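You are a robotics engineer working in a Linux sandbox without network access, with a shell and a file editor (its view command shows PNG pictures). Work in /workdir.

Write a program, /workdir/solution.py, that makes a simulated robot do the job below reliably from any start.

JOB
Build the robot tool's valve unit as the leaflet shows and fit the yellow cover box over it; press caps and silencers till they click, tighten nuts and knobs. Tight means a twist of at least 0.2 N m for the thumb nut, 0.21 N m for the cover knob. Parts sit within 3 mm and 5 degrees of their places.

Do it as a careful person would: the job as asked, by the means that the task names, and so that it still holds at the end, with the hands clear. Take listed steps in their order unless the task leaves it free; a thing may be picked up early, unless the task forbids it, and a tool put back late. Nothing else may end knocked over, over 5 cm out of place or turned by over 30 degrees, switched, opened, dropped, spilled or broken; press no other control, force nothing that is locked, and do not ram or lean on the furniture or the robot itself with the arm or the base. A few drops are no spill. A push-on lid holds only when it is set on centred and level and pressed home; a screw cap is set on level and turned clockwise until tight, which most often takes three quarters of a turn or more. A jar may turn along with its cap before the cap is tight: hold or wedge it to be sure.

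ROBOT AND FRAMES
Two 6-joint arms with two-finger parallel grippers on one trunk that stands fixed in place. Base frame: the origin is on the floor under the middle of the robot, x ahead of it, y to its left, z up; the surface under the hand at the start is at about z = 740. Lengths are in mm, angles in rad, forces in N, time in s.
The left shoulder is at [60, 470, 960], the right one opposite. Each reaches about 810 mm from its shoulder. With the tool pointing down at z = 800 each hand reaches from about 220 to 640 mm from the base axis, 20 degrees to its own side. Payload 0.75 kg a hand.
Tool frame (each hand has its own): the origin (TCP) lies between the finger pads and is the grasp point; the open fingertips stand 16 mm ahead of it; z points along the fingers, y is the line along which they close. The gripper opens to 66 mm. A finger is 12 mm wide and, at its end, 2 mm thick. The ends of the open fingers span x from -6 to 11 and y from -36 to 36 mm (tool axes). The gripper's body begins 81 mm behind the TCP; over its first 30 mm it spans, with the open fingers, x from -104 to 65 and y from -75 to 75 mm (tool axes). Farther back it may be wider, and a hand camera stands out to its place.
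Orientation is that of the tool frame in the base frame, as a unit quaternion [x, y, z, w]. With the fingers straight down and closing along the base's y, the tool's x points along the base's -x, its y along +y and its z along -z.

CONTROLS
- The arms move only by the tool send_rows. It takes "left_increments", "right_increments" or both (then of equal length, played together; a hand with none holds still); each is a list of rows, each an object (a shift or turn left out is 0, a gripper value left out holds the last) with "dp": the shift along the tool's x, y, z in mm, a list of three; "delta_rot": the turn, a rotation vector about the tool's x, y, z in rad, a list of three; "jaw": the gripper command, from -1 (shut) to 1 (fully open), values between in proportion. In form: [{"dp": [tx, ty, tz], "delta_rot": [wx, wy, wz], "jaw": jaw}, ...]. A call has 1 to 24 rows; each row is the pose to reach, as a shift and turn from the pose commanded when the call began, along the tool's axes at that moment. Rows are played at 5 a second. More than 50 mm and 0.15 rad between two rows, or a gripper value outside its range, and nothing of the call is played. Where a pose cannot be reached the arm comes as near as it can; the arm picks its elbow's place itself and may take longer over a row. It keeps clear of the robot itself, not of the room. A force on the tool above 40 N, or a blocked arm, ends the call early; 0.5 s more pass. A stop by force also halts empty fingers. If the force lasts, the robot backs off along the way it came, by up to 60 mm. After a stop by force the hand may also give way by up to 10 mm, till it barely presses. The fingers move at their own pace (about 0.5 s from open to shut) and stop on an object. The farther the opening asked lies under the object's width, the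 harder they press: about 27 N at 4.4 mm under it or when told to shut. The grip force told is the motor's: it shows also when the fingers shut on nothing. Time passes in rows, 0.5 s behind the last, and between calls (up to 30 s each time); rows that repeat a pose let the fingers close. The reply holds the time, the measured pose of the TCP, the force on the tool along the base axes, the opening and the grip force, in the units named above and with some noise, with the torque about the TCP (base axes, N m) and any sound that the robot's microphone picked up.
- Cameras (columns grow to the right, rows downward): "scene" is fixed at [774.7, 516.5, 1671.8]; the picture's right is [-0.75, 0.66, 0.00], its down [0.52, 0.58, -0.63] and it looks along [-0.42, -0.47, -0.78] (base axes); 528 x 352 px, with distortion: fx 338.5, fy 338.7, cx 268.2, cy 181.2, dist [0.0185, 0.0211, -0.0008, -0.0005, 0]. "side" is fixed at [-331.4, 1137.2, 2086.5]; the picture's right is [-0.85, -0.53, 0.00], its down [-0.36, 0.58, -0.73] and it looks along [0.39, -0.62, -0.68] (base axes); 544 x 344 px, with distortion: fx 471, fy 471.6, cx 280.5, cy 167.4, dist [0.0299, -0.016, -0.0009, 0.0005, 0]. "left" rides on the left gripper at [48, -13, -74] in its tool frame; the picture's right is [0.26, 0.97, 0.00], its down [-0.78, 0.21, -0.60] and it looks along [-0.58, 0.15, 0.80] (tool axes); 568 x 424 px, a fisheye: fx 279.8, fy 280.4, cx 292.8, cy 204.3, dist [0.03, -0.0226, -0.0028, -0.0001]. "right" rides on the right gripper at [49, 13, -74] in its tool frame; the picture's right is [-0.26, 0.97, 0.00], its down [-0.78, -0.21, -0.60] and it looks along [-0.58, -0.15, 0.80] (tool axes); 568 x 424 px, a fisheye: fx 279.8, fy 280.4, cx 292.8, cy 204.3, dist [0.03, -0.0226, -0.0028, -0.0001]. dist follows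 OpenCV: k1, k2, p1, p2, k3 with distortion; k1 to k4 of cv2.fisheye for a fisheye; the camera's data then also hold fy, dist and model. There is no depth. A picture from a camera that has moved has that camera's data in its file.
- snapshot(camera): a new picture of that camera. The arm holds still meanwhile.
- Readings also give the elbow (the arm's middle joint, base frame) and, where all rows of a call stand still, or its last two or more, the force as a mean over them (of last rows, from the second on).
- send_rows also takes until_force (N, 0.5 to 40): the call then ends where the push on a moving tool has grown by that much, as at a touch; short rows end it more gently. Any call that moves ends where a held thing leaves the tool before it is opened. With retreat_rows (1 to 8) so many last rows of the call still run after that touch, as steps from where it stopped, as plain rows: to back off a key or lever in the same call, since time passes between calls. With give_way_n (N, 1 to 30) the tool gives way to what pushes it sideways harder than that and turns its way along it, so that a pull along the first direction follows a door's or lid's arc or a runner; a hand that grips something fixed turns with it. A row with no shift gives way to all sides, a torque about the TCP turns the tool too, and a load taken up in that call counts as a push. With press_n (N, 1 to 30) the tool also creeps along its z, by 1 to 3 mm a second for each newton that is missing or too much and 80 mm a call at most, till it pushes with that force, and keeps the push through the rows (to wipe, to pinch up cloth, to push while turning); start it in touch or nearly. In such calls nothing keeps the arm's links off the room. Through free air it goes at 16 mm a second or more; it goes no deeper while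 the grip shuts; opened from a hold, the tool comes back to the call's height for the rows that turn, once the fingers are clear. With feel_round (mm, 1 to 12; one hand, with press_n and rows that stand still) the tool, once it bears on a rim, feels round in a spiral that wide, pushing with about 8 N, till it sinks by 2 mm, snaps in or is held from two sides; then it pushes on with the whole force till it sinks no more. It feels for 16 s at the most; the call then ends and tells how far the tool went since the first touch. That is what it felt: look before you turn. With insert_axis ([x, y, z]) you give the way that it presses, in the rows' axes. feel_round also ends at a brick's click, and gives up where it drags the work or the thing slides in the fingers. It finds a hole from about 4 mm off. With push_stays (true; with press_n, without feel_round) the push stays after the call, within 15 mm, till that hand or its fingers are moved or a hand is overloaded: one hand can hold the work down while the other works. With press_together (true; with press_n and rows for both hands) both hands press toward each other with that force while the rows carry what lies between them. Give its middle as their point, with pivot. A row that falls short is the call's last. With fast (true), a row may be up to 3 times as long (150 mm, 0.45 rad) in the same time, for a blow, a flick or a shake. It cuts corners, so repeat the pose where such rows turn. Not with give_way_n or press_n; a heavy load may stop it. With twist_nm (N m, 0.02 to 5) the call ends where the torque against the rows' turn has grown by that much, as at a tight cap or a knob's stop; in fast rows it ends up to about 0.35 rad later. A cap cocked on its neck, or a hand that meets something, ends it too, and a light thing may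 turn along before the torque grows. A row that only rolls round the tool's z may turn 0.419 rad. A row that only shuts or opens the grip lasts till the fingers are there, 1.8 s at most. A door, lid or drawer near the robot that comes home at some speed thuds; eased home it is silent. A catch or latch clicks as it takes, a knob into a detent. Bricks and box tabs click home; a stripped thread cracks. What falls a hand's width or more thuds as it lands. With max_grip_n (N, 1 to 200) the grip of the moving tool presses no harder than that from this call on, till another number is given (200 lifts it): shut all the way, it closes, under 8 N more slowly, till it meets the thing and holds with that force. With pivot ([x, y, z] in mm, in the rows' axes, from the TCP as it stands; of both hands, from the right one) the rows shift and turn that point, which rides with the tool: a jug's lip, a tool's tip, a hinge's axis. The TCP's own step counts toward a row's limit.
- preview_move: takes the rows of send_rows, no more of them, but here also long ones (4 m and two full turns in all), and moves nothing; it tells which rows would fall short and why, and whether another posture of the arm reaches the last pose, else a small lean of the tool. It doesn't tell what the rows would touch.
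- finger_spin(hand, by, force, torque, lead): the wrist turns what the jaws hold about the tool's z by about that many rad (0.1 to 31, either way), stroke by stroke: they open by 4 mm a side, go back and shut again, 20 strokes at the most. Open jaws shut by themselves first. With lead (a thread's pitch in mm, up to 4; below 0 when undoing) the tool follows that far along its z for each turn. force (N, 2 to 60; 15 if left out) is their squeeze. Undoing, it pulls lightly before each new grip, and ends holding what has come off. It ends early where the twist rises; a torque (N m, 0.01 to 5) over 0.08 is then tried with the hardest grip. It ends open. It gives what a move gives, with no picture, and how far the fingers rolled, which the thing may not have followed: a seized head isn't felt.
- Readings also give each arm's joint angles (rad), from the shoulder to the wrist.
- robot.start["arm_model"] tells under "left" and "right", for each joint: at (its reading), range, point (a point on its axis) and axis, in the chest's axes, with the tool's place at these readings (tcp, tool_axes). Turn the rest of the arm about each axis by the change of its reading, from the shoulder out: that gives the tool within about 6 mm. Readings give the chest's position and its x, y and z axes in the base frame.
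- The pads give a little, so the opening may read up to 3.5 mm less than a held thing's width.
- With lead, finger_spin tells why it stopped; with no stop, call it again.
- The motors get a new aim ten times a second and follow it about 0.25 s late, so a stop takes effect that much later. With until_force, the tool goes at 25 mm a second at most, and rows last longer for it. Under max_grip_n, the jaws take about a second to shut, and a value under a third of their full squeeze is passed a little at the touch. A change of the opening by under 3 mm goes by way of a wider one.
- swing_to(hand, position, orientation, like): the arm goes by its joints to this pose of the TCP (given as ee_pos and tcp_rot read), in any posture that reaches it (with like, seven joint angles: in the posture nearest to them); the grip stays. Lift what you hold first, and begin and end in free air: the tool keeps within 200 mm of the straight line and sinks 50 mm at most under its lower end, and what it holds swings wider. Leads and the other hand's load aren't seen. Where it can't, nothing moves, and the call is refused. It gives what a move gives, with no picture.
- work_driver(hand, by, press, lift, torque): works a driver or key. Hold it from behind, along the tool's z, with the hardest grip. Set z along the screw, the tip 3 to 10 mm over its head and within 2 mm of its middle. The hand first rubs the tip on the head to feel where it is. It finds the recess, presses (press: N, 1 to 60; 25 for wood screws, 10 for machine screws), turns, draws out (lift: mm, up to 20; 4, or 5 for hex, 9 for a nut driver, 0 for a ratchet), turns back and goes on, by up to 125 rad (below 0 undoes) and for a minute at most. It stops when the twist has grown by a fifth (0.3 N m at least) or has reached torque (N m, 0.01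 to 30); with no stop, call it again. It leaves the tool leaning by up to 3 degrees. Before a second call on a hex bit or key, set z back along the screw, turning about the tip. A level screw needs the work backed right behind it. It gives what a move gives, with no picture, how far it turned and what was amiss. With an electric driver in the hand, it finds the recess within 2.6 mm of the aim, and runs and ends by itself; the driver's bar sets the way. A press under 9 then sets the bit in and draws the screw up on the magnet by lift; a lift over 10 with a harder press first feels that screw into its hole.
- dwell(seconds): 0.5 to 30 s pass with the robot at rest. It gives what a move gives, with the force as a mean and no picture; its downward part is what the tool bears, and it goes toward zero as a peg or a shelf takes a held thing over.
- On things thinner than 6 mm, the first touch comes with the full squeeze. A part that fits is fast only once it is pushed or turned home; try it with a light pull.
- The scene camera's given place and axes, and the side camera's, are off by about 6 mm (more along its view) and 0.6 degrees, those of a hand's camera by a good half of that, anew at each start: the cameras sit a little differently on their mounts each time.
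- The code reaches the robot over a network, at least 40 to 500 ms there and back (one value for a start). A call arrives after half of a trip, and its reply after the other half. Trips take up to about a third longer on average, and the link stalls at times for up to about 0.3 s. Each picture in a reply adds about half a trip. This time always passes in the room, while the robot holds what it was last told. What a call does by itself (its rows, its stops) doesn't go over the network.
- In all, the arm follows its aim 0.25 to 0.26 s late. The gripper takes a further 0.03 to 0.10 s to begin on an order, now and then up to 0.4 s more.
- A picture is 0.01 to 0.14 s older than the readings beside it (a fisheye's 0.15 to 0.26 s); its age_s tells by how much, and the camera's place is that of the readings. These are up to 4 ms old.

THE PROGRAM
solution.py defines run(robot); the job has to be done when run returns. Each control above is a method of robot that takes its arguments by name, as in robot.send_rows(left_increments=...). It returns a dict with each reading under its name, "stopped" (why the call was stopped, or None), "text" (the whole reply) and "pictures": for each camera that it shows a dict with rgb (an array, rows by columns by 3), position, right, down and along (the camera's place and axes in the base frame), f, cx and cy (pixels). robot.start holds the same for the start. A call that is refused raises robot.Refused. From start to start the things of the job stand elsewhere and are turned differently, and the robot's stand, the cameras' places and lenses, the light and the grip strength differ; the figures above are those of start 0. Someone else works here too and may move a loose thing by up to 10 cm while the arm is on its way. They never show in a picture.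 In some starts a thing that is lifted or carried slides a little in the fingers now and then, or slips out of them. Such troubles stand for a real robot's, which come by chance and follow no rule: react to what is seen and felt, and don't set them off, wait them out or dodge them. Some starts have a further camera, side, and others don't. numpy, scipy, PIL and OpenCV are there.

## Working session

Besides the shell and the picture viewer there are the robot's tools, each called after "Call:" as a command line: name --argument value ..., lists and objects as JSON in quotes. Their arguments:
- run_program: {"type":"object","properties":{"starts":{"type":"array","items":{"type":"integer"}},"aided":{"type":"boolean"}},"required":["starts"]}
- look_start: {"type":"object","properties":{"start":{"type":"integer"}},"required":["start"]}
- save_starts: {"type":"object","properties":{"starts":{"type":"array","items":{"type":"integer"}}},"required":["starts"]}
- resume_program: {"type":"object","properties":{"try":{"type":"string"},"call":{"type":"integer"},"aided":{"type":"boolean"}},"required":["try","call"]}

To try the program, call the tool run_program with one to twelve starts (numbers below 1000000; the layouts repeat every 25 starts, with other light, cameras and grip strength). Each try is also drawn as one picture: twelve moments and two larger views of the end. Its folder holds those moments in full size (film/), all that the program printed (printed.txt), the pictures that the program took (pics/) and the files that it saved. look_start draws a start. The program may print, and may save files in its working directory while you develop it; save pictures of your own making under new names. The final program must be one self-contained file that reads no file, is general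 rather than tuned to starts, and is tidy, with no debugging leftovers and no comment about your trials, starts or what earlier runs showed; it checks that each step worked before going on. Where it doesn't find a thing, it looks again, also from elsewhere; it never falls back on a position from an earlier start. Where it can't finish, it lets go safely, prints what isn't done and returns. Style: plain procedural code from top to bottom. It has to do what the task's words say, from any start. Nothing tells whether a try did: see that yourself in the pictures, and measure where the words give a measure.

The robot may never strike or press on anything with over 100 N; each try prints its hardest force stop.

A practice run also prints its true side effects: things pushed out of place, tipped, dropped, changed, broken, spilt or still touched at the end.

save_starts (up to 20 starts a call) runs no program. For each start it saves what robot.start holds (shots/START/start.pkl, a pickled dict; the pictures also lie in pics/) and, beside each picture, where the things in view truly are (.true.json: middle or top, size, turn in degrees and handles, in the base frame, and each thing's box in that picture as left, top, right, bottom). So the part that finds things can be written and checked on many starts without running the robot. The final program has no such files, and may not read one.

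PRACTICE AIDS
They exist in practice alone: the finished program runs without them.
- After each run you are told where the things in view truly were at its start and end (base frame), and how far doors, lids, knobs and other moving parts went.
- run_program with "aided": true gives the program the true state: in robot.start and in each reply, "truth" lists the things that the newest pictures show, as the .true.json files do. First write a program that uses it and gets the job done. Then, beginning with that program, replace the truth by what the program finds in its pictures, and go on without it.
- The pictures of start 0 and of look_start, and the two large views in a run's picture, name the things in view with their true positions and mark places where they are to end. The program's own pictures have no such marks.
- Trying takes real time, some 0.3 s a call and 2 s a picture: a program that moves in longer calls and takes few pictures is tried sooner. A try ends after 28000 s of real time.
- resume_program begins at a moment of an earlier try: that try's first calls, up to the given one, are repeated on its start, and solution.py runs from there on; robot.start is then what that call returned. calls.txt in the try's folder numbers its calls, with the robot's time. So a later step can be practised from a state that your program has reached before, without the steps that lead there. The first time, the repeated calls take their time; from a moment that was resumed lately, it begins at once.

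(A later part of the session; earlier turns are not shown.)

```bash
cd /workdir; cat src/h_find.py src/z_dev.py; cat dev/ov.sh dev/tr.sh
```

```text
# ------------------------------------------------------------------ finding things by their colours

GRAIN, FLOOR_STEP = 3, 4.0


def expect(job, view, scene):
    """Notes in a view, at a coarse grain, the depth and paint of the robot and of the things already known."""
    arm, other = job[view["hand"]], job[other_hand(view["hand"])]
    pixels = np.moveaxis(np.mgrid[0:view["rgb"].shape[1]:GRAIN, 0:view["rgb"].shape[0]:GRAIN], 0, -1)
    view["ways"] = np.float32(rays(view, pixels))
    robot = [own_fingers(job, view)] + whole_arm(arm, view["joints"])[:2] + whole_arm(other, view["other_joints"])
    depth, paint, _ = trace(view, robot, view["ways"].reshape(-1, 3))
    hidden = np.isfinite(depth).reshape(pixels.shape[:2]) | ~in_picture(view, pixels)
    view["depth"] = np.where(cv2.dilate(np.uint8(hidden), np.ones((3, 3), np.uint8)), np.float32(0), np.float32(np.inf))
    view["paint"] = np.uint8(paint).reshape(hidden.shape)
    expect_also(view, scene)


def in_front(view, model, frame):
    """The coarse pixels in which a thing would hide what is expected, with its depth and paint there."""
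    corners = unit(carry(frame, np.concatenate([piece["corners"] for piece in model])) - view["pose"][:3, 3])
    middle = unit(corners.mean(0))
    near = np.nonzero(view["ways"] @ np.float32(middle) > (corners @ middle).min() - 0.001)
    depth, paint, _ = trace(view, [(model, frame)], view["ways"][near])
    nearer = depth < view["depth"][near]
    return (near[0][nearer], near[1][nearer]), depth[nearer], paint[nearer]


def expect_also(view, scene):
    for model, frame in scene:
        pixels, depth, paint = in_front(view, model, frame)
        view["depth"][pixels], view["paint"][pixels] = depth, OTHER if model is LEAFLET else paint


def support(views, model, frame):
    """How much the pictures speak for a thing at a pose, and how many pixels of it they show."""
    total = area = 0.0
    for view in views:
        pixels, _, paint = in_front(view, model, frame)
        cells = view["cell"][GRAIN * pixels[1], GRAIN * pixels[0]]
        total += GRAIN ** 2 * (ODDS[cells, paint] - ODDS[cells, view["paint"][pixels]]).sum()
        area += GRAIN ** 2 * len(paint)
    return dict(total=total, area=area)


def sample(view, points):
    """For points in the room: their colour cells, the odds of what was expected there, and how many pixels a square mm takes."""
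    pixels, out = project(view, points), points - view["pose"][:3, 3]
    coarse = tuple(np.clip(pixels[..., k] / GRAIN + 0.5, 0, view["depth"].shape[k] - 1).astype(int) for k in (0, 1))
    square, cells = np.einsum("...i,...i", out, out), cells_at(view, pixels)
    return cells, ODDS[cells, view["paint"][coarse]], (square < (view["depth"][coarse] + 3) ** 2) * view["focal"][0] ** 2 / square


def evidence(views, surface, frames):
    """A quick estimate of the support for each of several poses that lie close together."""
    normals = surface["normals"] @ frames[0, :3, :3].T
    paints = np.where((surface["paints"] == METAL) & (normals[:, 2] < 0.6), MIRROR, surface["paints"])
    total = np.zeros(len(frames))
    for view in views:
        facing = (normals * unit(view["pose"][:3, 3] - carry(frames[0], surface["points"]))).sum(1)
        front = facing > 0.05
        cells, expected, scale = sample(view, surface["points"][front] @ frames[:, :3, :3].transpose(0, 2, 1) + frames[:, None, :3, 3])
        total += (scale * (ODDS[cells, paints[front]] - expected)) @ (surface["areas"] * facing)[front]
    return total


def climb(views, surface, frame, steps, turning=True):
    """Shifts and turns a pose on the table, by ever finer steps, to where the evidence is best."""
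    reach = np.linalg.norm(surface["points"] - surface["points"].mean(0), axis=1).max()
    moves = np.array([move for move in itertools.product((0, -1, 1), (0, -1, 1), (0, -1, 1)[:3 if turning else 1])
                      if not move[2] or not any(move[:2])])
    for step in steps:
        for _ in range(16):
            middle = carry(frame, surface["points"].mean(0))
            frames = np.array([shifted(turned(frame, Z * turn / reach, middle), (x, y, 0)) for x, y, turn in moves * step])
            best = np.argmax(evidence(views, surface, frames))
            frame = frames[best]
            if best == 0:
                break
    return frame


def likely_poses(views, kind, rest, count):
    """The poses on the table at which all pictures show a kind's paints instead of what was expected."""
    low, high = views[0]["span"]
    grid = np.moveaxis(np.mgrid[low[0]:high[0]:FLOOR_STEP, low[1]:high[1]:FLOOR_STEP], 0, -1)
    shown = kind["skin"]["areas"] * np.maximum(kind["skin"]["normals"] @ rest[2, :3] + 0.15, 0)
    middle = np.average(carry(rest, kind["skin"]["points"]), 0, shown)
    points = np.concatenate([grid, np.full(grid.shape[:2] + (1,), TABLE_Z + middle[2])], -1)
    odds = ODDS[:, np.bincount(kind["skin"]["paints"], shown, OTHER + 1) > 0.25 * shown.sum()].max(1)
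    total, area = np.zeros((2,) + grid.shape[:2], np.float32)
    for view in views:
        near = np.linalg.norm(grid - view["pose"][:2, 3], axis=-1) < 420
        cells, expected, scale = sample(view, points[near])
        total[near] += scale * (odds[cells] - expected)
        area[near] += scale
    half = np.sqrt(3 * np.average((carry(rest, kind["skin"]["points"]) - middle) ** 2, 0, shown))[:2]
    steps = 1 if kind["round"] and rest[2, 2] > 0.9 else int(max(12, 2.5 * half.max() / half.min()))
    reach = int(length(half) / FLOOR_STEP) + 1
    around = np.moveaxis(np.mgrid[-reach:reach + 1, -reach:reach + 1], 0, -1) * FLOOR_STEP
    prints = [np.clip((half - abs(around @ turn[:2, :2])) / FLOOR_STEP + 0.5, 0, 1).prod(-1)
              for turn in about(2, np.arange(steps) * np.pi / steps)]
    merits = np.array([cv2.filter2D(total / (area + 0.3), -1, each / each.sum(), borderType=cv2.BORDER_CONSTANT) for each in prints])
    merit, frames = merits.max(0), []
    while len(frames) < count and merit.max() > 0.25:
        cell = np.unravel_index(np.argmax(merit), merit.shape)
        yaw = np.argmax(merits[:, cell[0], cell[1]]) * np.pi / steps
        frames.append(pose(points[cell], Z * yaw) @ pose(-middle) @ rest)
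        merit[(abs((grid - grid[cell]) @ about(2, yaw)[:2, :2]) < half + 10).all(-1)] = 0
    return frames


def showing(views, kind, frame):
    """The few views that show most of a part."""
    areas = np.array([sample(view, carry(frame, kind["skin"]["points"][::5]))[2].mean() for view in views])
    return [views[k] for k in np.argsort(-areas)[:6] if areas[k] > 0.15 * areas.max()]


def upward(surface, frame):
    return {key: values[surface["normals"] @ frame[2, :3] > 0.4] for key, values in surface.items()}


def settled(views, kind, frame):
    """The best pose near a likely one, tried at all turns and both ways round."""
    views, turning = showing(views, kind, frame), len(kind["turns"]) < 24 or frame[2, 2] < 0.9
    if frame[2, 2] < 0.9:
        top = upward(kind["skin"], frame)
        middle = carry(frame, top["points"].mean(0))
        frames = np.array([shifted(turned(frame, Z * yaw * DEG, middle), (x, y, 0))
                           for yaw in range(0, 360, 15) for x in (0, -6, 6) for y in (0, -6, 6)])
        frame = frames[np.argmax(evidence(views, top, frames))]
    tries = [climb(views, kind["skin"], frame, (3, 1.5, 0.7), turning)]
    if len(kind["turns"]) == 1 and frame[2, 2] > 0.9:
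        flipped = turned(tries[0], Z * np.pi, carry(tries[0], kind["middle"]))
        tries += [flipped, climb(views, kind["skin"], flipped, (3, 1.5, 0.7))]
        tries.append(turned(tries[2], Z * np.pi, carry(tries[2], kind["middle"])))
    tries = [dict(support(views, kind["model"], frame), pose=frame) for frame in tries]
    return dict(max(tries, key=lambda each: each["total"]), kind=kind, views=views,
                tries=tries,  # DEV
                )


def standing_leeway(kind, frame, shift, rise, turn):
    return leeway(pose(carry(frame, kind["middle"])), (shift, shift, rise), (0.4 * DEG, 0.4 * DEG, turn))


def polished(job, views, kind, frame):
    """A pose made finer by the edges that several views show."""
    prior = standing_leeway(kind, frame, 5, 0.1, 8 * DEG if len(kind["turns"]) < 24 or frame[2, 2] < 0.9 else 0.001)
    weights, pull = np.diag(prior["spread"] ** -2.0), np.zeros(6)
    for view in views:
        found = fit(view, kind["model"], frame, [own_fingers(job, view)] + scene_of(job), prior, (5, 3, 2))
        if found["share"] > 0.55:
            weight = np.linalg.inv(found["doubt"] + np.diag([0.7] * 3 + [0.3 * DEG] * 3) ** 2)
            weights, pull = weights + weight, pull + weight @ gaps(inverse(prior["frame"]) @ found["pose"] @ inverse(frame) @ prior["frame"])
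    change = np.linalg.solve(weights, pull)
    return shifted(turned(frame, Z * change[5], prior["frame"][:3, 3]), change[:3] * (1, 1, 0))


def find_parts(job, views, kinds):
    """Adds the missing parts of these kinds to the job, the best seen first; each explains away its own pixels."""
    def missing(kind):
        return len(kind["seats"]) - sum(part["kind"] is kind for part in job["parts"])

    finds = [settled(views, kind, frame) for kind in kinds if missing(kind) for rest in kind["rests"]
             for frame in likely_poses(views, kind, rest, sum(map(missing, kinds)) + 2)]
    while True:
        finds = [find for find in finds if missing(find["kind"]) and find["total"] > 0.5 * find["area"] + 30]
        if not finds:
            break
        best = max(finds, key=lambda each: each["total"])
        job["parts"].append(dict(kind=best["kind"], pose=polished(job, best["views"][:4], best["kind"], best["pose"]), placed=False))
        job["parts"][-1].update(total=best["total"], area=best["area"], tries=best["tries"], rivals=[(f["kind"]["name"], round(f["total"])) for f in finds if f is not best and length(f["pose"][:3, 3] - best["pose"][:3, 3]) < 20])  # DEV
        found = [(best["kind"]["model"], job["parts"][-1]["pose"])]
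        if best["kind"] is BAR and not any(model is BAR_REST for model, _ in job["others"]):
            job["others"].append((BAR_REST, found[0][1]))
            found.append(job["others"][-1])
        for view in views:
            expect_also(view, found)
        finds = [find for find in finds if length(carry(find["pose"], find["kind"]["middle"])
                                                  - carry(best["pose"], best["kind"]["middle"])) > 16]
        for find in finds:
            if length(find["pose"][:3, 3] - best["pose"][:3, 3]) < 250:
                find.update(support(find["views"], find["kind"]["model"], find["pose"]))


def find_fittings(job, views):
    """Finds the edge of the robot's own base, the white rack beside the fixture and the leaflet behind it."""
    fits = [fit(view, ROBOT_BASE[:1], np.eye(4), [own_fingers(job, view)], leeway(np.eye(4), (8, 0.01, 0.01), 1e-4), (14, 7, 3, 2))
            for view in views if view["pose"][0, 3] < 290]
    job["others"] = [(ROBOT_BASE, pose(X * np.median([each["pose"][0, 3] for each in fits if each["share"] > 0.6 and each["count"] > 30] or [0])))]
    say("base", job["others"][0][1][0, 3])  # DEV
    for view in views:
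        expect(job, view, scene_of(job))
    for model, offset, spacing in ((RACK, (93.5, 300, 0), 7), (LEAFLET, (265, -20, 0), 16)):
        found = climb(views, upward(skin(model, spacing), np.eye(4)), job["fixture"] @ pose(offset), (24, 12, 6, 3, 1.5))
        say("fitting", gaps(inverse(job["fixture"]) @ found)[[0, 1, 5]] / [1, 1, DEG])  # DEV
        job["others"].append((model, found))
        for view in views:
            expect_also(view, job["others"][-1:])


FAMILIES = ((COVER,), (BAR,), (BLOCK, VALVE), (NUT, SILENCER, CAP), (COIL, KNOB))
import os,pickle,time,sys
_log=None; UNITS=np.array([1,1,1,DEG,DEG,DEG]); _t0=time.time()
def say(*a):
    global _log
    if _log is None: _log=open('trace.txt','w'); np.set_printoptions(precision=2,suppress=True,linewidth=200)
    print(*a,file=_log,flush=True)
def extra(r):
    keys=('time_s','left_','right_','chest','left joints','right joints','stops so far')
    return ' | '.join(l for l in r['text'].split('\n') if l.strip() and not l.startswith(keys) and l!=r['stopped'])
def trace_call(job,arm,reply,options,rows):
    job['calls']=job.get('calls',0)+1; h=arm['hand']; T=tool_of(arm); goal=arm.get('goal',T)
    names=[sys._getframe(k).f_code.co_name for k in (4,3,2)]
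    say('  #%d t=%.0f %s'%(job['calls'],reply['time_s'],h[0]),'%2d'%rows,'/'.join(n for n in names if n not in('play','go'))[-24:],T[:3,3].round(1),'off',(T[:3,3]-goal[:3,3]).round(1),'%.1f deg'%(length(turn_of(inverse(goal)@T))/DEG),'F',np.round(reply[h+'_contact_force']),'Tz',reply[h+'_wrist_torque'][2],'w',reply[h+'_width'],'g',reply[h+'_finger_force'],options or '',reply['stopped'] or '',extra(reply))
    job.setdefault('log',[]).append((job['calls'],h,arm['joints'],arm['command'],joints_for(arm,goal),arm.get('side'),reply[h+'_contact_force'],reply[h+'_wrist_torque']))
def trace_picture(job,arm,picture,view):
    job['calls']=job.get('calls',0)+1; n=job['npic']=job.get('npic',-1)+1; view['n']=n
    os.makedirs('v',exist_ok=True)
    pickle.dump(dict(picture=picture,joints=view['joints'],hand=arm['hand'],width=arm['width'],pose=view['pose'],job=strip(job,('sights','log'))),open('v/%03d.pkl'%n,'wb'))
    say('  #%d picture %d %s'%(job['calls'],n,arm['hand']))
MODELS=dict(ROBOT_BASE=ROBOT_BASE,RACK=RACK,LEAFLET=LEAFLET,BAR_REST=BAR_REST,UNEXPLORED=UNEXPLORED)
def strip(x,drop=()):
    if isinstance(x,dict): return {k:(v['name'] if k=='kind' else [([n for n in MODELS if MODELS[n] is m][0],f) for m,f in v] if k=='others' else strip(v,drop)) for k,v in x.items() if k not in('robot','model','edges','view','views','tries','move')+drop}
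    if isinstance(x,list): return [strip(v,drop) for v in x]
    return x
def unstrip(j,robot=None):
    j['robot']=robot; j['others']=[(MODELS[n],f) for n,f in j['others']]
    for p in j['parts']: p['kind']=[k for k in STEPS if k['name']==p['kind']][0]
    for h in HANDS:
        if j[h]['held']: j[h]['held']=[p for p in j['parts'] if np.allclose(p['pose'],j[h]['held']['pose'])][0]
    return j
def checkpoint(job):
    os.makedirs('c',exist_ok=True); pickle.dump(strip(job),open('c/%d.pkl'%job['calls'],'wb'))
    say('CHECKPOINT',job['calls'],'cpu %.0f real %.0f'%(time.process_time(),time.time()-_t0))
def trace_move(m):
    p=m['part']; g=m['grip']
    say('== plan',p['kind']['name'],m['arm']['hand'],'cost %.1f'%m['cost'],'final' if m['final'] else 'REGRIP','w',m['width'],'tilt %.0f>%.0f'%tuple(angle_between((F@g)[:3,2],-Z)/DEG for F in(p['pose'],m['seat'])),p['pose'][:3,3].round(),m['seat'][:3,3].round(),m['opening'],m['release'],'stroke %.0f'%(m['stroke']/DEG))
def trace_parts(job):
    say('fixture',job['fixture'][:2,3],turn_of(job['fixture'])[2]/DEG)
    U=np.r_[[DEG]*6,1,1,1,[DEG]*3,1,1,1,DEG,DEG]
    for h in HANDS: say(h,job[h]['errors']/U)
    for p in job['parts']: say('part %-15s'%p['kind']['name'],carry(p['pose'],p['kind']['middle']).round(1),'yaw %.0f'%(np.arctan2(p['pose'][1,0],p['pose'][0,0])/DEG),'LYING' if p['pose'][2,2]<.9 else '','mean %.2f area %.0f'%(p['total']/p['area'],p['area']),p['rivals'])
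    say('parts',len(job['parts']))
def trace_fit(view,model,frame,around):
    if 'n' not in view: return
    if 'im' not in view: view['im']=view['rgb'].copy()
    e=outline(view,model,frame,around,3.0)
    for u in np.round(project(view,carry(frame,e['points']))).astype(int): view['im'][u[1],u[0]]=(255,0,255)
    cv2.imwrite('v/%03d.png'%view['n'],view['im'][:,:,::-1])
NAMES={'air valve':VALVE,'exhaust silencer':SILENCER,'blanking block':BLOCK,'clamp bar':BAR,'thumb nut':NUT,'solenoid coil':COIL,'coil cap':CAP,'yellow cover':COVER,'cover knob':KNOB}
def truth_parts(th):
    out=[]
    for t in th:
        k=NAMES[t['name']]; F=pose((*t['centre'][:2],740),Z*(t['yaw']+90)*DEG)
        out.append(dict(kind=k,pose=F@(k['rests'][0] if t['tilt']<30 else k['rests'][-1]),placed=False,truth=t))
    return out
def resume(robot,run,call):
    job=unstrip(pickle.load(open('/workdir/runs/%s/c/%d.pkl'%(run,call),'rb')),robot); job['log']=[]
    for h in HANDS:
        if int(run[:3])<18: job[h]['unsure']=20
    return job
#!/bin/bash
# overview of a run: plans and events
for r in "$@"; do echo "=== $r"; awk '/^  #/{n=substr($1,2)+0} /^== plan/{s=$0; sub(/== plan /,"",s); gsub(/  */," ",s); sub(/\] [0-9.]* [0-9.]* stroke/,"] s",s); gsub(/\. /," ",s); gsub(/\.\]/,"]",s); printf "\n#%d %s", n, s} /LOST|SLIPPED|no route/{printf " %s", $1} /rub_in/{printf " rub"} /stopped in row/&&!/torque grew/{printf " STOP"} /out of reach/{printf " OOR"} /pulled up/{printf " pull%s",$4} /^   stroke/{printf " %s%s",$5,($3=="True"?"T":"")} /^   miss/{printf " m%s",$2} /heard:/{h=$0; sub(/.*heard: */,"",h); printf " <%s>", substr(h,1,12)}' /workdir/runs/$r/trace.txt | grep -i "${G:-.}" | cut -c1-${W:-250}; done
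#!/bin/bash
# usage: tr.sh RUN from_call to_call
awk -v a=$2 -v b=$3 '/^  #/{n=substr($1,2)+0} n>=a&&n<=b' /workdir/runs/$1/trace.txt | sed "s/the commanded pose.*//; s/  */ /g; s/\[ /[/g; s/ \]/]/g; s/{'twist_nm': [0-9.]*}//" | cut -c1-${W:-170}
```

```bash
cd /workdir; cat src/b_solids.py src/c_colours.py src/d_vision.py
```

```text
# ------------------------------------------------------------------ models of the things

TABLE, BLACK, METAL, MIRROR, WHITE, RED, ORANGE, BRASS, GREEN, YELLOW, NAVY, BLUE, HOLE, OTHER = range(14)


def solid(corners, paint, edged=True, creased=True, mark=False):
    """A convex solid with points along its edges. A mark is only painted on, as a hole is."""
    corners = np.asarray(corners, float)
    hull = ConvexHull(corners)
    _, first, face = np.unique(np.round(hull.equations, 3) + 0.0, axis=0, return_index=True, return_inverse=True)
    planes, face = hull.equations[first], face.ravel()
    samples = []
    for one, others in enumerate(hull.neighbors):
        for opposite, other in enumerate(others):
            if face[one] < face[other]:
                a, b = np.delete(hull.simplices[one], opposite)
                count = max(1, round(length(corners[a] - corners[b]) / 2.5))
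                samples += [(a, b, face[one], face[other], (k + 0.5) / count) for k in range(count)]
    samples = np.array(samples)
    ends, faces, share = samples[:, :2].astype(int), samples[:, 2:4].astype(int), samples[:, 4:]
    way = corners[ends[:, 1]] - corners[ends[:, 0]]
    middle = (corners.min(0) + corners.max(0)) / 2
    return dict(corners=corners, planes=planes, paint=paint, edged=edged, mark=mark, middle=middle,
                radius=np.linalg.norm(corners - middle, axis=1).max(), faces=faces,
                ends=ends, share=share,  # DEV
                points=corners[ends[:, 0]] + share * way, ways=unit(way),
                sharp=creased & ((planes[faces[:, 0], :3] * planes[faces[:, 1], :3]).sum(1) < 0.55))


def box(xs, ys, zs, paint, **more):
    return solid(list(itertools.product(xs, ys, zs)), paint, **more)


def rounded(xs, ys, zs, radius, paint):
    """A box with rounded upright and upper edges."""
    ways = unit(np.array([way for way in itertools.product((0, 1), repeat=3) if any(way)]))
    corners = [np.array([x, y, zs[1]]) + np.sign([x, y, 1]) * radius * (ways - 1) for x in xs for y in ys]
    corners = np.concatenate(corners)
    return solid(np.concatenate([corners, corners * (1, 1, 0) + (0, 0, zs[0])]), paint)


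def lathe(profile, paint, at=(0, 0, 0), turn=(0, 0, 0), sides=20, **more):
    """A round solid from (radius, height) pairs."""
    angles = np.arange(sides) * 2 * np.pi / sides
    grow = 2 / (1 + np.cos(np.pi / sides))
    rings = [(grow * r * np.cos(a), grow * r * np.sin(a), z) for r, z in profile for a in angles]
    return solid(carry(pose(at, turn), rings), paint, **more)


def hole(radius, at, paint=HOLE, turn=(0, 0, 0)):
    return lathe([(radius, -0.02), (radius, 0.02)], paint, at, turn, sides=12, mark=True)


def skin(model, spacing):
    """Points spread over the faces of a model, with their normals, paints and areas."""
    rows = []
    for piece in model:
        hull = ConvexHull(piece["corners"])
        a, b, c = np.moveaxis(piece["corners"][hull.simplices], 1, 0)
        areas = np.cumsum(np.linalg.norm(np.cross(b - a, c - a), axis=1) / 2)
        count = max(6, int(areas[-1] / spacing ** 2))
        steps = (np.arange(count) + 0.5) / count * areas[-1]
        face = np.searchsorted(areas, steps)
        out = np.sqrt((areas[face] - steps) / np.diff(areas, prepend=0)[face])[:, None]
        across = (np.arange(count) * 0.618034 % 1)[:, None]
        points = a[face] + out * ((1 - across) * b[face] + across * c[face] - a[face])
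        normals = hull.equations[face, :3]
        probes = points + 0.05 * normals
        bare = np.ones(count, bool)
        for other in model:
            bare &= (probes @ other["planes"][:, :3].T + other["planes"][:, 3]).max(1) > 0.4 * (other["mark"] and not piece["mark"])
        rows.append(np.c_[points, normals, np.full((count, 2), (piece["paint"], areas[-1] / count))][bare])
    rows = np.concatenate(rows)
    return dict(points=rows[:, :3], normals=rows[:, 3:6], paints=rows[:, 6].astype(int), areas=rows[:, 7])

# The paints' colours relative to the table's: paint, weight, middle and spread of (brightness, redness, blueness).
COLOURS = [
    (TABLE, 0.85, (0.06, 0.02, 0.03), (0.14, 0.14, 0.17)),
    (TABLE, 0.15, (-0.35, 0.10, 0.10), (0.25, 0.20, 0.25)),
    (BLACK, 0.40, (-1.29, 0.42, 0.33), (0.32, 0.38, 0.52)),
    (BLACK, 0.28, (-0.62, 1.03, 0.63), (0.21, 0.17, 0.27)),
    (BLACK, 0.27, (-0.85, 0.65, 1.01), (0.23, 0.19, 0.26)),
    (BLACK, 0.05, (-0.80, 1.50, -2.0), (0.35, 0.30, 0.70)),
    (METAL, 1.00, (0.31, 1.10, 0.69), (0.26, 0.24, 0.30)),
    (MIRROR, 0.26, (-0.40, -0.38, 2.28), (0.22, 0.65, 0.38)),
    (MIRROR, 0.37, (-0.17, 0.06, 0.11), (0.16, 0.30, 0.27)),
    (MIRROR, 0.37, (-0.14, 0.75, 0.81), (0.28, 0.28, 0.68)),
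    (WHITE, 1.00, (0.52, 1.00, 0.60), (0.18, 0.38, 0.38)),
    (RED, 0.43, (-0.12, 3.59, -2.06), (0.22, 0.18, 0.32)),
    (RED, 0.57, (-0.19, 3.54, -0.31), (0.36, 0.26, 0.42)),
    (ORANGE, 1.00, (-0.38, 2.73, -2.37), (0.33, 0.16, 0.19)),
    (BRASS, 0.74, (-0.22, 2.40, -2.87), (0.38, 0.22, 0.15)),
    (BRASS, 0.26, (-0.14, 1.45, -2.40), (0.71, 0.59, 0.36)),
    (BRASS, 0.05, (0.45, 0.80, -1.50), (0.20, 0.30, 0.90)),
    (GREEN, 1.00, (-0.41, -2.86, -2.51), (0.36, 0.20, 0.20)),
    (YELLOW, 1.00, (0.08, 2.04, -3.38), (0.24, 0.18, 0.15)),
    (NAVY, 1.00, (-0.33, -1.36, 3.46), (0.24, 0.62, 0.22)),
    (BLUE, 1.00, (-0.14, -2.49, 3.07), (0.30, 0.18, 0.16)),
    (HOLE, 0.50, (-2.00, 0.27, 0.19), (0.80, 0.40, 0.50)),
    (HOLE, 0.50, (-1.41, -2.03, 3.17), (0.28, 0.30, 0.20)),
]
COLOUR_LOW, COLOUR_STEP, COLOUR_CELLS = np.float32([-2.4, -3.4, -3.8]), np.float32([0.14, 0.15, 0.15]), (24, 51, 52)

# ------------------------------------------------------------------ pictures

def project(view, points):
    """Pixels of points in the base frame."""
    local = (points - view["pose"][:3, 3]) @ view["pose"][:3, :3]
    k = view["dist"]
    off = np.hypot(local[..., 0], local[..., 1]) + 1e-9
    angle = np.arctan2(off, local[..., 2])
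    if view["model"] == "fisheye":
        square = np.minimum(angle, 1.3) ** 2
        bent = angle * (1 + square * (k[0] + square * (k[1] + square * (k[2] + square * k[3]))))
    else:
        flat = np.tan(np.minimum(angle, 1.2))
        bent = flat * (1 + flat ** 2 * (k[0] + flat ** 2 * k[1]))
    return local[..., :2] * (bent / off)[..., None] * view["focal"] + view["centre"]


def rays(view, pixels):
    """Unit directions in the base frame through pixels of a hand camera."""
    flat = (pixels - view["centre"]) / view["focal"]
    k = view["dist"]
    bent = np.hypot(flat[..., 0], flat[..., 1]) + 1e-9
    angle = bent
    for _ in range(4):
        square = np.minimum(angle, 1.3) ** 2
        angle = bent / (1 + square * (k[0] + square * (k[1] + square * (k[2] + square * k[3]))))
    local = np.concatenate([flat * (np.sin(angle) / bent)[..., None], np.cos(angle)[..., None]], -1)
    return local @ view["pose"][:3, :3].T


def on_table(view, ways):
    """Whether rays from the camera end on the table."""
    eye = view["pose"][:3, 3]
    ends = eye + ways * ((TABLE_Z - eye[2]) / np.minimum(ways[..., 2], -1e-3))[..., None]
    return ((ends[..., :2] > view["span"][0]) & (ends[..., :2] < view["span"][1])).all(-1)


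def in_picture(view, pixels, margin=3):
    rows, columns = view["rgb"].shape[:2]
    return ((pixels > margin).all(-1) & (pixels < (columns - 1 - margin, rows - 1 - margin)).all(-1)
            & (np.linalg.norm(pixels - view["centre"], axis=-1) < 1.03 * view["focal"][0] - margin))


def colour_table():
    """The chance of each paint in every cell of a grid over brightness, redness and blueness."""
    grid = COLOUR_LOW + COLOUR_STEP * np.indices(COLOUR_CELLS).reshape(3, -1).T
    density = np.full((len(grid), OTHER + 1), 1e-5, np.float32)
    density[:, OTHER] = 0.004
    for paint, weight, middle, spread in COLOURS:
        density[:, paint] += weight / np.prod(spread) * (1 + (((grid - middle) / spread) ** 2).sum(1) / 5) ** -4 / 14
    return density / density.sum(1, keepdims=True)


CHANCE = colour_table()
LIKENESS = np.sqrt(CHANCE / CHANCE.max(1, keepdims=True))
LIKENESS[:, OTHER] = 0.7
PASSES_FOR = np.eye(OTHER + 1, dtype=np.float32)
PASSES_FOR[[WHITE, METAL, TABLE, METAL, WHITE, BLACK], [METAL, WHITE, MIRROR, MIRROR, MIRROR, MIRROR]] = 1, 1, 0.6, 0.6, 0.4, 0.1
ODDS = np.log(CHANCE @ PASSES_FOR + 0.04)
ODDS[:, OTHER] = -0.5


def colour_features(rgb, table_colour):
    """Brightness, redness and blueness, all relative to the table's colour."""
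    red, green, blue = np.moveaxis(rgb / np.float32(table_colour), -1, 0)
    mean = (red + green + blue) / 3
    return np.stack([np.log(mean + 0.05)] + [np.arcsinh(20 * (tint - green) / (mean + 0.3)) for tint in (red, blue)], -1)


def make_view(picture, camera_pose, span, former_table):
    """A picture with its lens, its pose, and the colour cell of every pixel."""
    smooth = cv2.GaussianBlur(picture["rgb"].astype(np.float32), (0, 0), 0.6)
    view = dict(rgb=np.uint8(smooth + 0.5), pose=camera_pose, span=span, model=picture["model"], dist=picture["dist"],
                focal=np.array([picture["f"], picture["fy"]]), centre=np.array([picture["cx"], picture["cy"]]))
    pixels = np.mgrid[0:smooth.shape[1]:5, 0:smooth.shape[0]:5].reshape(2, -1).T
    colours = smooth[pixels[:, 1], pixels[:, 0]] + 1
    tint = colours[:, [0, 2]] / colours[:, 1:2]
    usable = on_table(view, rays(view, pixels)) & (colours[:, 1] > 62) & (colours[:, 1] < 245)
    if former_table is None:
        usable &= (abs(tint - (0.95, 0.92)) < 0.25).all(1)
        former_table = np.median(colours[usable], 0)
    usable &= (abs(tint - former_table[[0, 2]] / former_table[1]) < 0.035).all(1)
    view["table"] = np.median(colours[usable], 0) if usable.sum() > 200 else former_table
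    cell = np.round((colour_features(smooth, view["table"]) - COLOUR_LOW) / COLOUR_STEP).astype(int)
    view["cell"] = np.ravel_multi_index(np.moveaxis(cell, -1, 0), COLOUR_CELLS, mode="clip").astype(np.uint16)
    return view


def cells_at(view, pixels):
    return view["cell"][tuple(np.clip(pixels[..., 1 - k] + 0.5, 0, view["cell"].shape[k] - 1).astype(int) for k in (0, 1))]


def trace(view, scene, way):
    """What rays from the camera meet of a scene, a list of (model, pose): depth, paint and index in the scene."""
    eye = view["pose"][:3, 3]
    depth = np.full(len(way), np.inf)
    paint = np.where(on_table(view, way), TABLE, OTHER)
    owner = np.full(len(way), -1)
    for index, (model, frame) in enumerate(scene):
        own_way, own_eye = way @ frame[:3, :3], (eye - frame[:3, 3]) @ frame[:3, :3]
        for piece in model:
            to_middle = piece["middle"] - own_eye
            clear = to_middle @ to_middle - piece["radius"] ** 2
            near = np.nonzero(own_way @ to_middle > (np.sqrt(clear) if clear > 0 else -np.inf))[0]
            if len(near):
                slope = own_way[near] @ piece["planes"][:, :3].T + 1e-12
                reach = -(piece["planes"][:, :3] @ own_eye + piece["planes"][:, 3]) / slope
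                entries = np.where(slope < 0, reach, -np.inf)
                enter = entries.max(1)
                hit = (enter < np.where(slope > 0, reach, np.inf).min(1)) & (enter > 0) & (enter < depth[near])
                depth[near[hit]], paint[near[hit]], owner[near[hit]] = enter[hit], piece["paint"], index
                if piece["paint"] == METAL:
                    upright = piece["planes"][entries[hit].argmax(1), :3] @ frame[2, :3] < 0.6
                    paint[near[hit][upright]] = MIRROR
    return depth, paint, owner


def outline(view, model, frame, around, spacing=3.0):
    """The model's edges that the picture should show, with the paints on their two sides."""
    eye = view["pose"][:3, 3]
    own_eye = (eye - frame[:3, 3]) @ frame[:3, :3]
    points, ways = [np.zeros((0, 3))], [np.zeros((0, 3))]
    tags = [np.zeros((0, 2), int)]  # DEV
    for piece in model:
        if piece["edged"]:
            front = (piece["planes"][:, :3] @ own_eye + piece["planes"][:, 3] > 0)[piece["faces"]]
            shown = (front[:, 0] != front[:, 1]) | (front.all(1) & piece["sharp"])
            points.append(piece["points"][shown])
            ways.append(piece["ways"][shown])
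            tags.append(np.c_[np.full(shown.sum(), [id(p) for p in model].index(id(piece))), np.nonzero(shown)[0]])  # DEV
    points, ways = np.concatenate(points), np.concatenate(ways)
    pixels = project(view, carry(frame, points))
    along = project(view, carry(frame, points + 0.2 * ways)) - pixels
    normals = unit(along)[:, ::-1] * (1, -1)
    steep = np.linalg.norm(along, axis=1) * np.linalg.norm(points - own_eye, axis=1) < 0.04 * view["focal"][0]
    keep = np.nonzero(in_picture(view, pixels) & ~steep)[0]
    keep = keep[np.unique(np.floor(pixels[keep] / spacing) @ (1, 1000), return_index=True)[1]]
    points, pixels, normals = points[keep], pixels[keep], normals[keep]
    sides = np.concatenate([pixels - 1.3 * normals, pixels + 1.3 * normals])
    depth, paint, owner = (each.reshape(2, -1) for each in trace(view, [(model, frame)] + around, rays(view, sides)))
    distance = np.linalg.norm(points - own_eye, axis=1)
    seen = (depth.min(0) > 0.975 * distance - 1) & ((owner == 0) & (depth < 1.025 * distance + 1)).any(0)
    crease = (paint[0] == paint[1]) & (abs(np.minimum(depth[0], 1e4) - np.minimum(depth[1], 1e4)) < 0.05 * distance)
    seen &= ~crease | (paint[0] != BLACK)
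    return dict(points=points[seen], normals=normals[seen], paints=paint.T[seen], crease=crease[seen],
                tags=np.concatenate(tags)[keep][seen],  # DEV
                )


def match_edges(view, edges, frame, reach):
    """For each edge point the likeliest step in the picture along its normal, and how clear that is."""
    pixels = project(view, carry(frame, edges["points"]))
    offsets = np.arange(-reach - 2.5, reach + 2.6, 0.5)
    line = pixels[:, None] + offsets[:, None] * edges["normals"][:, None]
    beside = edges["normals"][:, None, ::-1] * (1, -1)
    rgb = view["rgb"].astype(np.float32)
    profile = sum(cv2.remap(rgb, (line + k * beside).astype(np.float32), None, cv2.INTER_LINEAR) for k in (-1, 0, 1)) / 3
    step = np.linalg.norm(profile[:, 2:] - profile[:, :-2], axis=2)[:, 3:-3]
    cells = cells_at(view, line)
    before = LIKENESS[cells[:, :-8], edges["paints"][:, :1]]
    after = LIKENESS[cells[:, 8:], edges["paints"][:, 1:]]
    contrast = step / (profile[:, 4:-4].mean(2) + 40)
    merit = (contrast / (contrast + 0.08) * (0.15 + before) * (0.15 + after))[:, 1:-1]
    peak = (step[:, 1:-1] >= step[:, :-2]) & (step[:, 1:-1] > step[:, 2:]) & (contrast[:, 1:-1] > 0.02)
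    best = np.argmax(merit * peak * np.exp(-0.7 * (offsets[5:-5] / reach) ** 2), 1)
    each = np.arange(len(best))
    low, top, high = (step[each, best + k] for k in range(3))
    offset = offsets[5:-5][best] + 0.25 * np.clip((high - low) / np.maximum(2 * top - low - high, 1e-6), -1, 1)
    return pixels + offset[:, None] * edges["normals"], np.minimum((merit * peak)[each, best] / 0.5, 1)


def leeway(frame, shift, turn):
    """How far a fit may stray: along and about the axes of a frame."""
    return dict(frame=frame, spread=np.concatenate([np.broadcast_to(shift, 3), np.broadcast_to(turn, 3)]))


def fit(view, model, frame, around, prior, reaches=(7, 3.5, 2), expected=None):
    """Moves a model's pose till its edges lie on those of the picture.

    Returns the pose, the share of the edges that were found, their number, and the pose's uncertainty.
    """
    axes, spread = prior["frame"], prior["spread"]
    base = inverse(axes) @ (frame if expected is None else expected)
    start = inverse(axes) @ frame @ inverse(base)
    state = np.concatenate([start[:3, 3], turn_of(start)])
    nudges = np.diag([0.05] * 3 + [5e-4] * 3)
    result = dict(pose=frame, share=0.0, count=0, doubt=np.diag(spread ** 2))
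    for reach in reaches:
        edges = outline(view, model, frame, around)
        if len(edges["points"]) < 6:
            return dict(result, share=0.0, count=0)
        target, clear = match_edges(view, edges, frame, reach)
        trust = clear * np.where(edges["crease"], 0.4, 1.0)
        for scale in np.geomspace(reach / 2, max(reach / 6, 0.5), 4):
            frames = np.array([axes @ pose(s[:3], s[3:]) @ base for s in np.vstack([state, state + nudges])])
            points = edges["points"] @ frames[:, :3, :3].transpose(0, 2, 1) + frames[:, None, :3, 3]
            miss = ((project(view, points) - target) * edges["normals"]).sum(-1)
            slope = (miss[1:] - miss[0]) / np.diag(nudges)[:, None]
            weight = trust / (1 + (miss[0] / scale) ** 2) ** 2 / (2.5 * scale) ** 2
            normal = (slope * weight) @ slope.T + np.diag(spread ** -2.0)
            state = state - np.linalg.solve(normal, slope @ (weight * miss[0]) + state / spread ** 2)
        frame = axes @ pose(state[:3], state[3:]) @ base
        found = np.minimum(2 * clear, 1) * (abs(miss[0]) < 1.2)
        worth = np.where(edges["crease"], 0.3, 1.0)
        result = dict(pose=frame, share=float(found @ worth / worth.sum()), count=int(found.sum()),
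                      doubt=np.linalg.inv(normal), strayed=length(state / spread))
        result.update(edges=edges, target=target, weight=weight, miss=miss[0], clear=clear)  # DEV
    return result


def best_shift(view, model, frame, around, reach):
    """The shift in the picture, up to reach pixels, at which the model's edges meet the right paints."""
    edges = outline(view, model, frame, around, spacing=4.0)
    use = np.nonzero(edges["paints"][:, 0] != edges["paints"][:, 1])[0]
    use = use[::1 + len(use) // 300]
    if len(use) < 6:
        return np.zeros(2), 0.0
    pixels, normals = project(view, carry(frame, edges["points"][use])), edges["normals"][use]
    best, score = np.zeros(2), 0.0
    for step, span in ((3, reach), (1, 3)):
        shifts = best + np.mgrid[-span:span + 1:step, -span:span + 1:step].reshape(2, -1).T
        gap = normals * (1 + 0.6 * step)
        scores = (LIKENESS[cells_at(view, pixels - gap + shifts[:, None]), edges["paints"][use, 0]]
                  * LIKENESS[cells_at(view, pixels + gap + shifts[:, None]), edges["paints"][use, 1]]).mean(1)
        scores *= 1 - 0.1 * (shifts ** 2).sum(1) / reach ** 2
        best, score = shifts[np.argmax(scores)], float(scores.max())
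    return best, score
```

```bash
cd /workdir; ls runs | tail -14; G=cover dev/ov.sh 018_start110 018_start121 018_start112 018_start119 018_start105 018_start124 018_start106 018_start107 2>&1 | cut -c1-200
```

```text
017_start102
017_start107
018_start105
018_start109
018_start110
018_start111
018_start112
018_start116
018_start117
018_start119
018_start120
018_start121
018_start122
018_start124
=== 018_start110
#529 cover right cost 4.2 final w 11 tilt 40>40 [ 418 -332 740] [444 1 752] s 0 no
#535 cover right cost 10.1 REGRIP w 11.3 tilt 40>40 [ 418 -333 740] [ 330 -320 740] s 0
#541 cover right cost 4.1 final w 11 tilt 40>40 [ 330 -320 740] [444 1 752] s 0 no
#547 cover right cost 10.1 REGRIP w 11.5 tilt 40>40 [ 331 -321 740] [ 330 -320 740] s 0
#553 cover right cost 4.1 final w 11 tilt 40>40 [ 330 -320 740] [444 1 752] s 0 no
#559 cover right cost 10.1 REGRIP w 11.2 tilt 40>40 [ 331 -321 740] [ 330 -320 740] s 0
#565 cover right cost 4.1 final w 11 tilt 40>40 [ 330 -320 740] [444 1 752] s 0 no
#571 cover right cost 10.1 REGRIP w 11.1 tilt 40>40 [ 331 -320 740] [ 330 -320 740] s 0 STOP SLIPPED LOST
#578 cover right cost 4.1 final w 11 tilt 40>40 [ 327 -324 740] [444 1 752] s 0 no
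#584 cover right cost 10.1 REGRIP w 11.3 tilt 40>40 [ 327 -324 740] [ 330 -320 740] s 0
#590 cover right cost 4.1 final w 11 tilt 40>40 [ 330 -320 740] [444 1 752] s 0 no
#596 cover right cost 10.1 REGRIP w 11.6 tilt 40>40 [ 331 -321 740] [ 330 -320 740] s 0
#603 cover right cost 4.1 final w 11 tilt 40>40 [ 330 -320 740] [444 1 752] s 0 no
#609 cover right cost 10.1 REGRIP w 11.5 tilt 40>40 [ 331 -321 740] [ 330 -320 740] s 0
#615 cover right cost 4.1 final w 11 tilt 40>40 [ 330 -320 740] [444 1 752] s 0 no
#621 cover right cost 10.1 REGRIP w 11.6 tilt 40>40 [ 330 -320 740] [ 330 -320 740] s 0
=== 018_start121
#493 cover right cost 6.8 final w 11 tilt 50>50 [ 445 -349 740] [441 51 752] s 0 no
#502 cover right cost 12.9 REGRIP w 11.4 tilt 50>50 [ 447 -348 740] [ 310 -280 740] s 0
#508 cover right cost 6.4 final w 11 tilt 50>50 [ 310 -280 740] [441 51 752] s 0 no
#516 cover right cost 13.0 REGRIP w 11.2 tilt 50>50 [ 310 -280 739] [ 310 -280 740] s 0
#522 cover right cost 6.4 final w 11 tilt 50>50 [ 310 -280 740] [441 51 752] s 0 no
#529 cover right cost 13.0 REGRIP w 11.5 tilt 50>50 [ 310 -280 739] [ 310 -280 740] s 0
#535 cover right cost 6.4 final w 11 tilt 50>50 [ 310 -280 740] [441 51 752] s 0 no
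#543 cover right cost 13.0 REGRIP w 11.4 tilt 50>50 [ 309 -280 739] [ 310 -280 740] s 0
#549 cover right cost 6.4 final w 11 tilt 50>50 [ 310 -280 740] [441 51 752] s 0 no
#555 cover right cost 12.9 REGRIP w 11.5 tilt 50>50 [ 310 -279 739] [ 330 -280 740] s 0
#562 cover right cost 6.4 final w 11 tilt 50>50 [ 330 -280 740] [441 51 752] s 0 no
#568 cover right cost 13.0 REGRIP w 11.3 tilt 50>50 [ 331 -280 739] [ 330 -280 740] s 0
#574 cover right cost 6.4 final w 11 tilt 50>50 [ 330 -280 740] [441 51 752] s 0 no
#580 cover right cost 12.9 REGRIP w 11.1 tilt 50>50 [ 330 -279 739] [ 330 -280 740] s 0
#587 cover right cost 6.4 final w 11 tilt 50>50 [ 330 -280 740] [441 51 752] s 0 no
#593 cover right cost 12.8 REGRIP w 11.4 tilt 50>50 [ 330 -280 740] [ 330 -280 740] s 0
=== 018_start112
#514 cover right cost 10.9 final w 11 tilt 60>60 [ 408 -224 740] [441 102 752] s 0 no
#521 cover right cost 13.0 REGRIP w 11.1 tilt 60>60 [ 408 -224 740] [ 320 -180 740] s 0
#529 cover left cost 5.9 final w 11 tilt 45>45 [ 320 -180 740] [441 102 752] s 0 STOP STOP STOP STOP
#544 cover left cost 12.1 REGRIP w 11.4 tilt 45>45 [ 321 -179 740] [ 320 -180 740] s 0 STOP STOP STOP STOP STOP STOP STOP STOP
#552 cover left cost 3.7 final w 11.4 tilt 45>45 [ 321 -179 740] [441 102 752] s 0 STOP STOP STOP STOP
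#566 cover left cost 12.0 REGRIP w 11.3 tilt 45>45 [ 322 -177 740] [ 320 -180 740] s 0 STOP STOP STOP STOP STOP STOP STOP STOP
#574 cover left cost 3.7 final w 11.3 tilt 45>45 [ 322 -177 740] [441 102 752] s 0
#576 cover left cost 3.7 final w 11.3 tilt 45>45 [ 313 -190 740] [441 102 752] s 0 STOP no
#585 cover left cost 11.9 REGRIP w 11.2 tilt 45>45 [ 313 -190 740] [ 320 -180 740] s 0 STOP STOP STOP STOP STOP STOP STOP STOP
#593 cover left cost 3.7 final w 11.2 tilt 45>45 [ 313 -190 740] [441 102 752] s 0 no
#603 cover left cost 11.9 REGRIP w 11.4 tilt 45>45 [ 312 -194 739] [ 320 -180 740] s 0 STOP STOP STOP STOP STOP STOP no
#609 cover left cost 3.7 final w 11.4 tilt 45>45 [ 312 -194 739] [441 102 752] s 0 no
#609 cover left cost 3.7 final w 11.4 tilt 45>45 [ 312 -194 739] [441 102 752] s 0 no no
=== 018_start119
#807 cover right cost 13.3 REGRIP w 11 tilt 16>16 [ 610 -314 740] [ 310 -200 740] s 0 STOP
#824 cover left cost 7.5 final w 11 tilt 50>50 [ 310 -200 740] [444 100 752] s 0 no
#836 cover left cost 15.0 REGRIP w 11.6 tilt 50>50 [ 310 -199 740] [ 310 -200 740] s 0 STOP no STOP STOP STOP no
#842 cover left cost 4.6 final w 11.6 tilt 50>50 [ 310 -199 740] [444 100 752] s 0 no
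#851 cover left cost 15.0 REGRIP w 11.6 tilt 50>50 [ 306 -194 740] [ 310 -200 740] s 0 STOP STOP STOP STOP STOP STOP STOP STOP
#859 cover left cost 4.6 final w 11.6 tilt 50>50 [ 306 -194 740] [444 100 752] s 0
#862 cover left cost 4.6 final w 11.6 tilt 49>50 [ 312 -201 740] [444 100 752] s 0 STOP no
#872 cover left cost 15.0 REGRIP w 11.8 tilt 49>50 [ 312 -201 740] [ 310 -200 740] s 0 STOP STOP STOP no STOP STOP STOP no
#878 cover left cost 4.6 final w 11.8 tilt 49>50 [ 312 -201 740] [444 100 752] s 0
#881 cover left cost 4.6 final w 11.8 tilt 49>50 [ 304 -190 740] [444 100 752] s 0 no
#888 cover left cost 14.9 REGRIP w 11.5 tilt 50>50 [ 304 -190 740] [ 310 -200 740] s 0
#894 cover left cost 7.2 final w 11 tilt 50>50 [ 310 -200 740] [444 100 752] s 0 STOP no
#904 cover left cost 14.8 REGRIP w 11.7 tilt 50>50 [ 308 -199 740] [ 310 -200 740] s 0 STOP STOP no STOP STOP STOP no no
=== 018_start105
#525 cover right cost 9.1 final w 11 tilt 45>45 [ 521 -324 740] [445 50 752] s 0 m4.9 STOP STOP STOP STOP STOP m1.7 STOP STOP m2.6 m3.3 m0.6
=== 018_start124
#567 cover right cost 2.8 final w 11 tilt 30>30 [ 403 -393 740] [446 -50 752] s 0 m22.6 m1.1
=== 018_start106
awk: fatal: cannot open file `/workdir/runs/018_start106/trace.txt' for reading: No such file or directory
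=== 018_start107
awk: fatal: cannot open file `/workdir/runs/018_start107/trace.txt' for reading: No such file or directory
```

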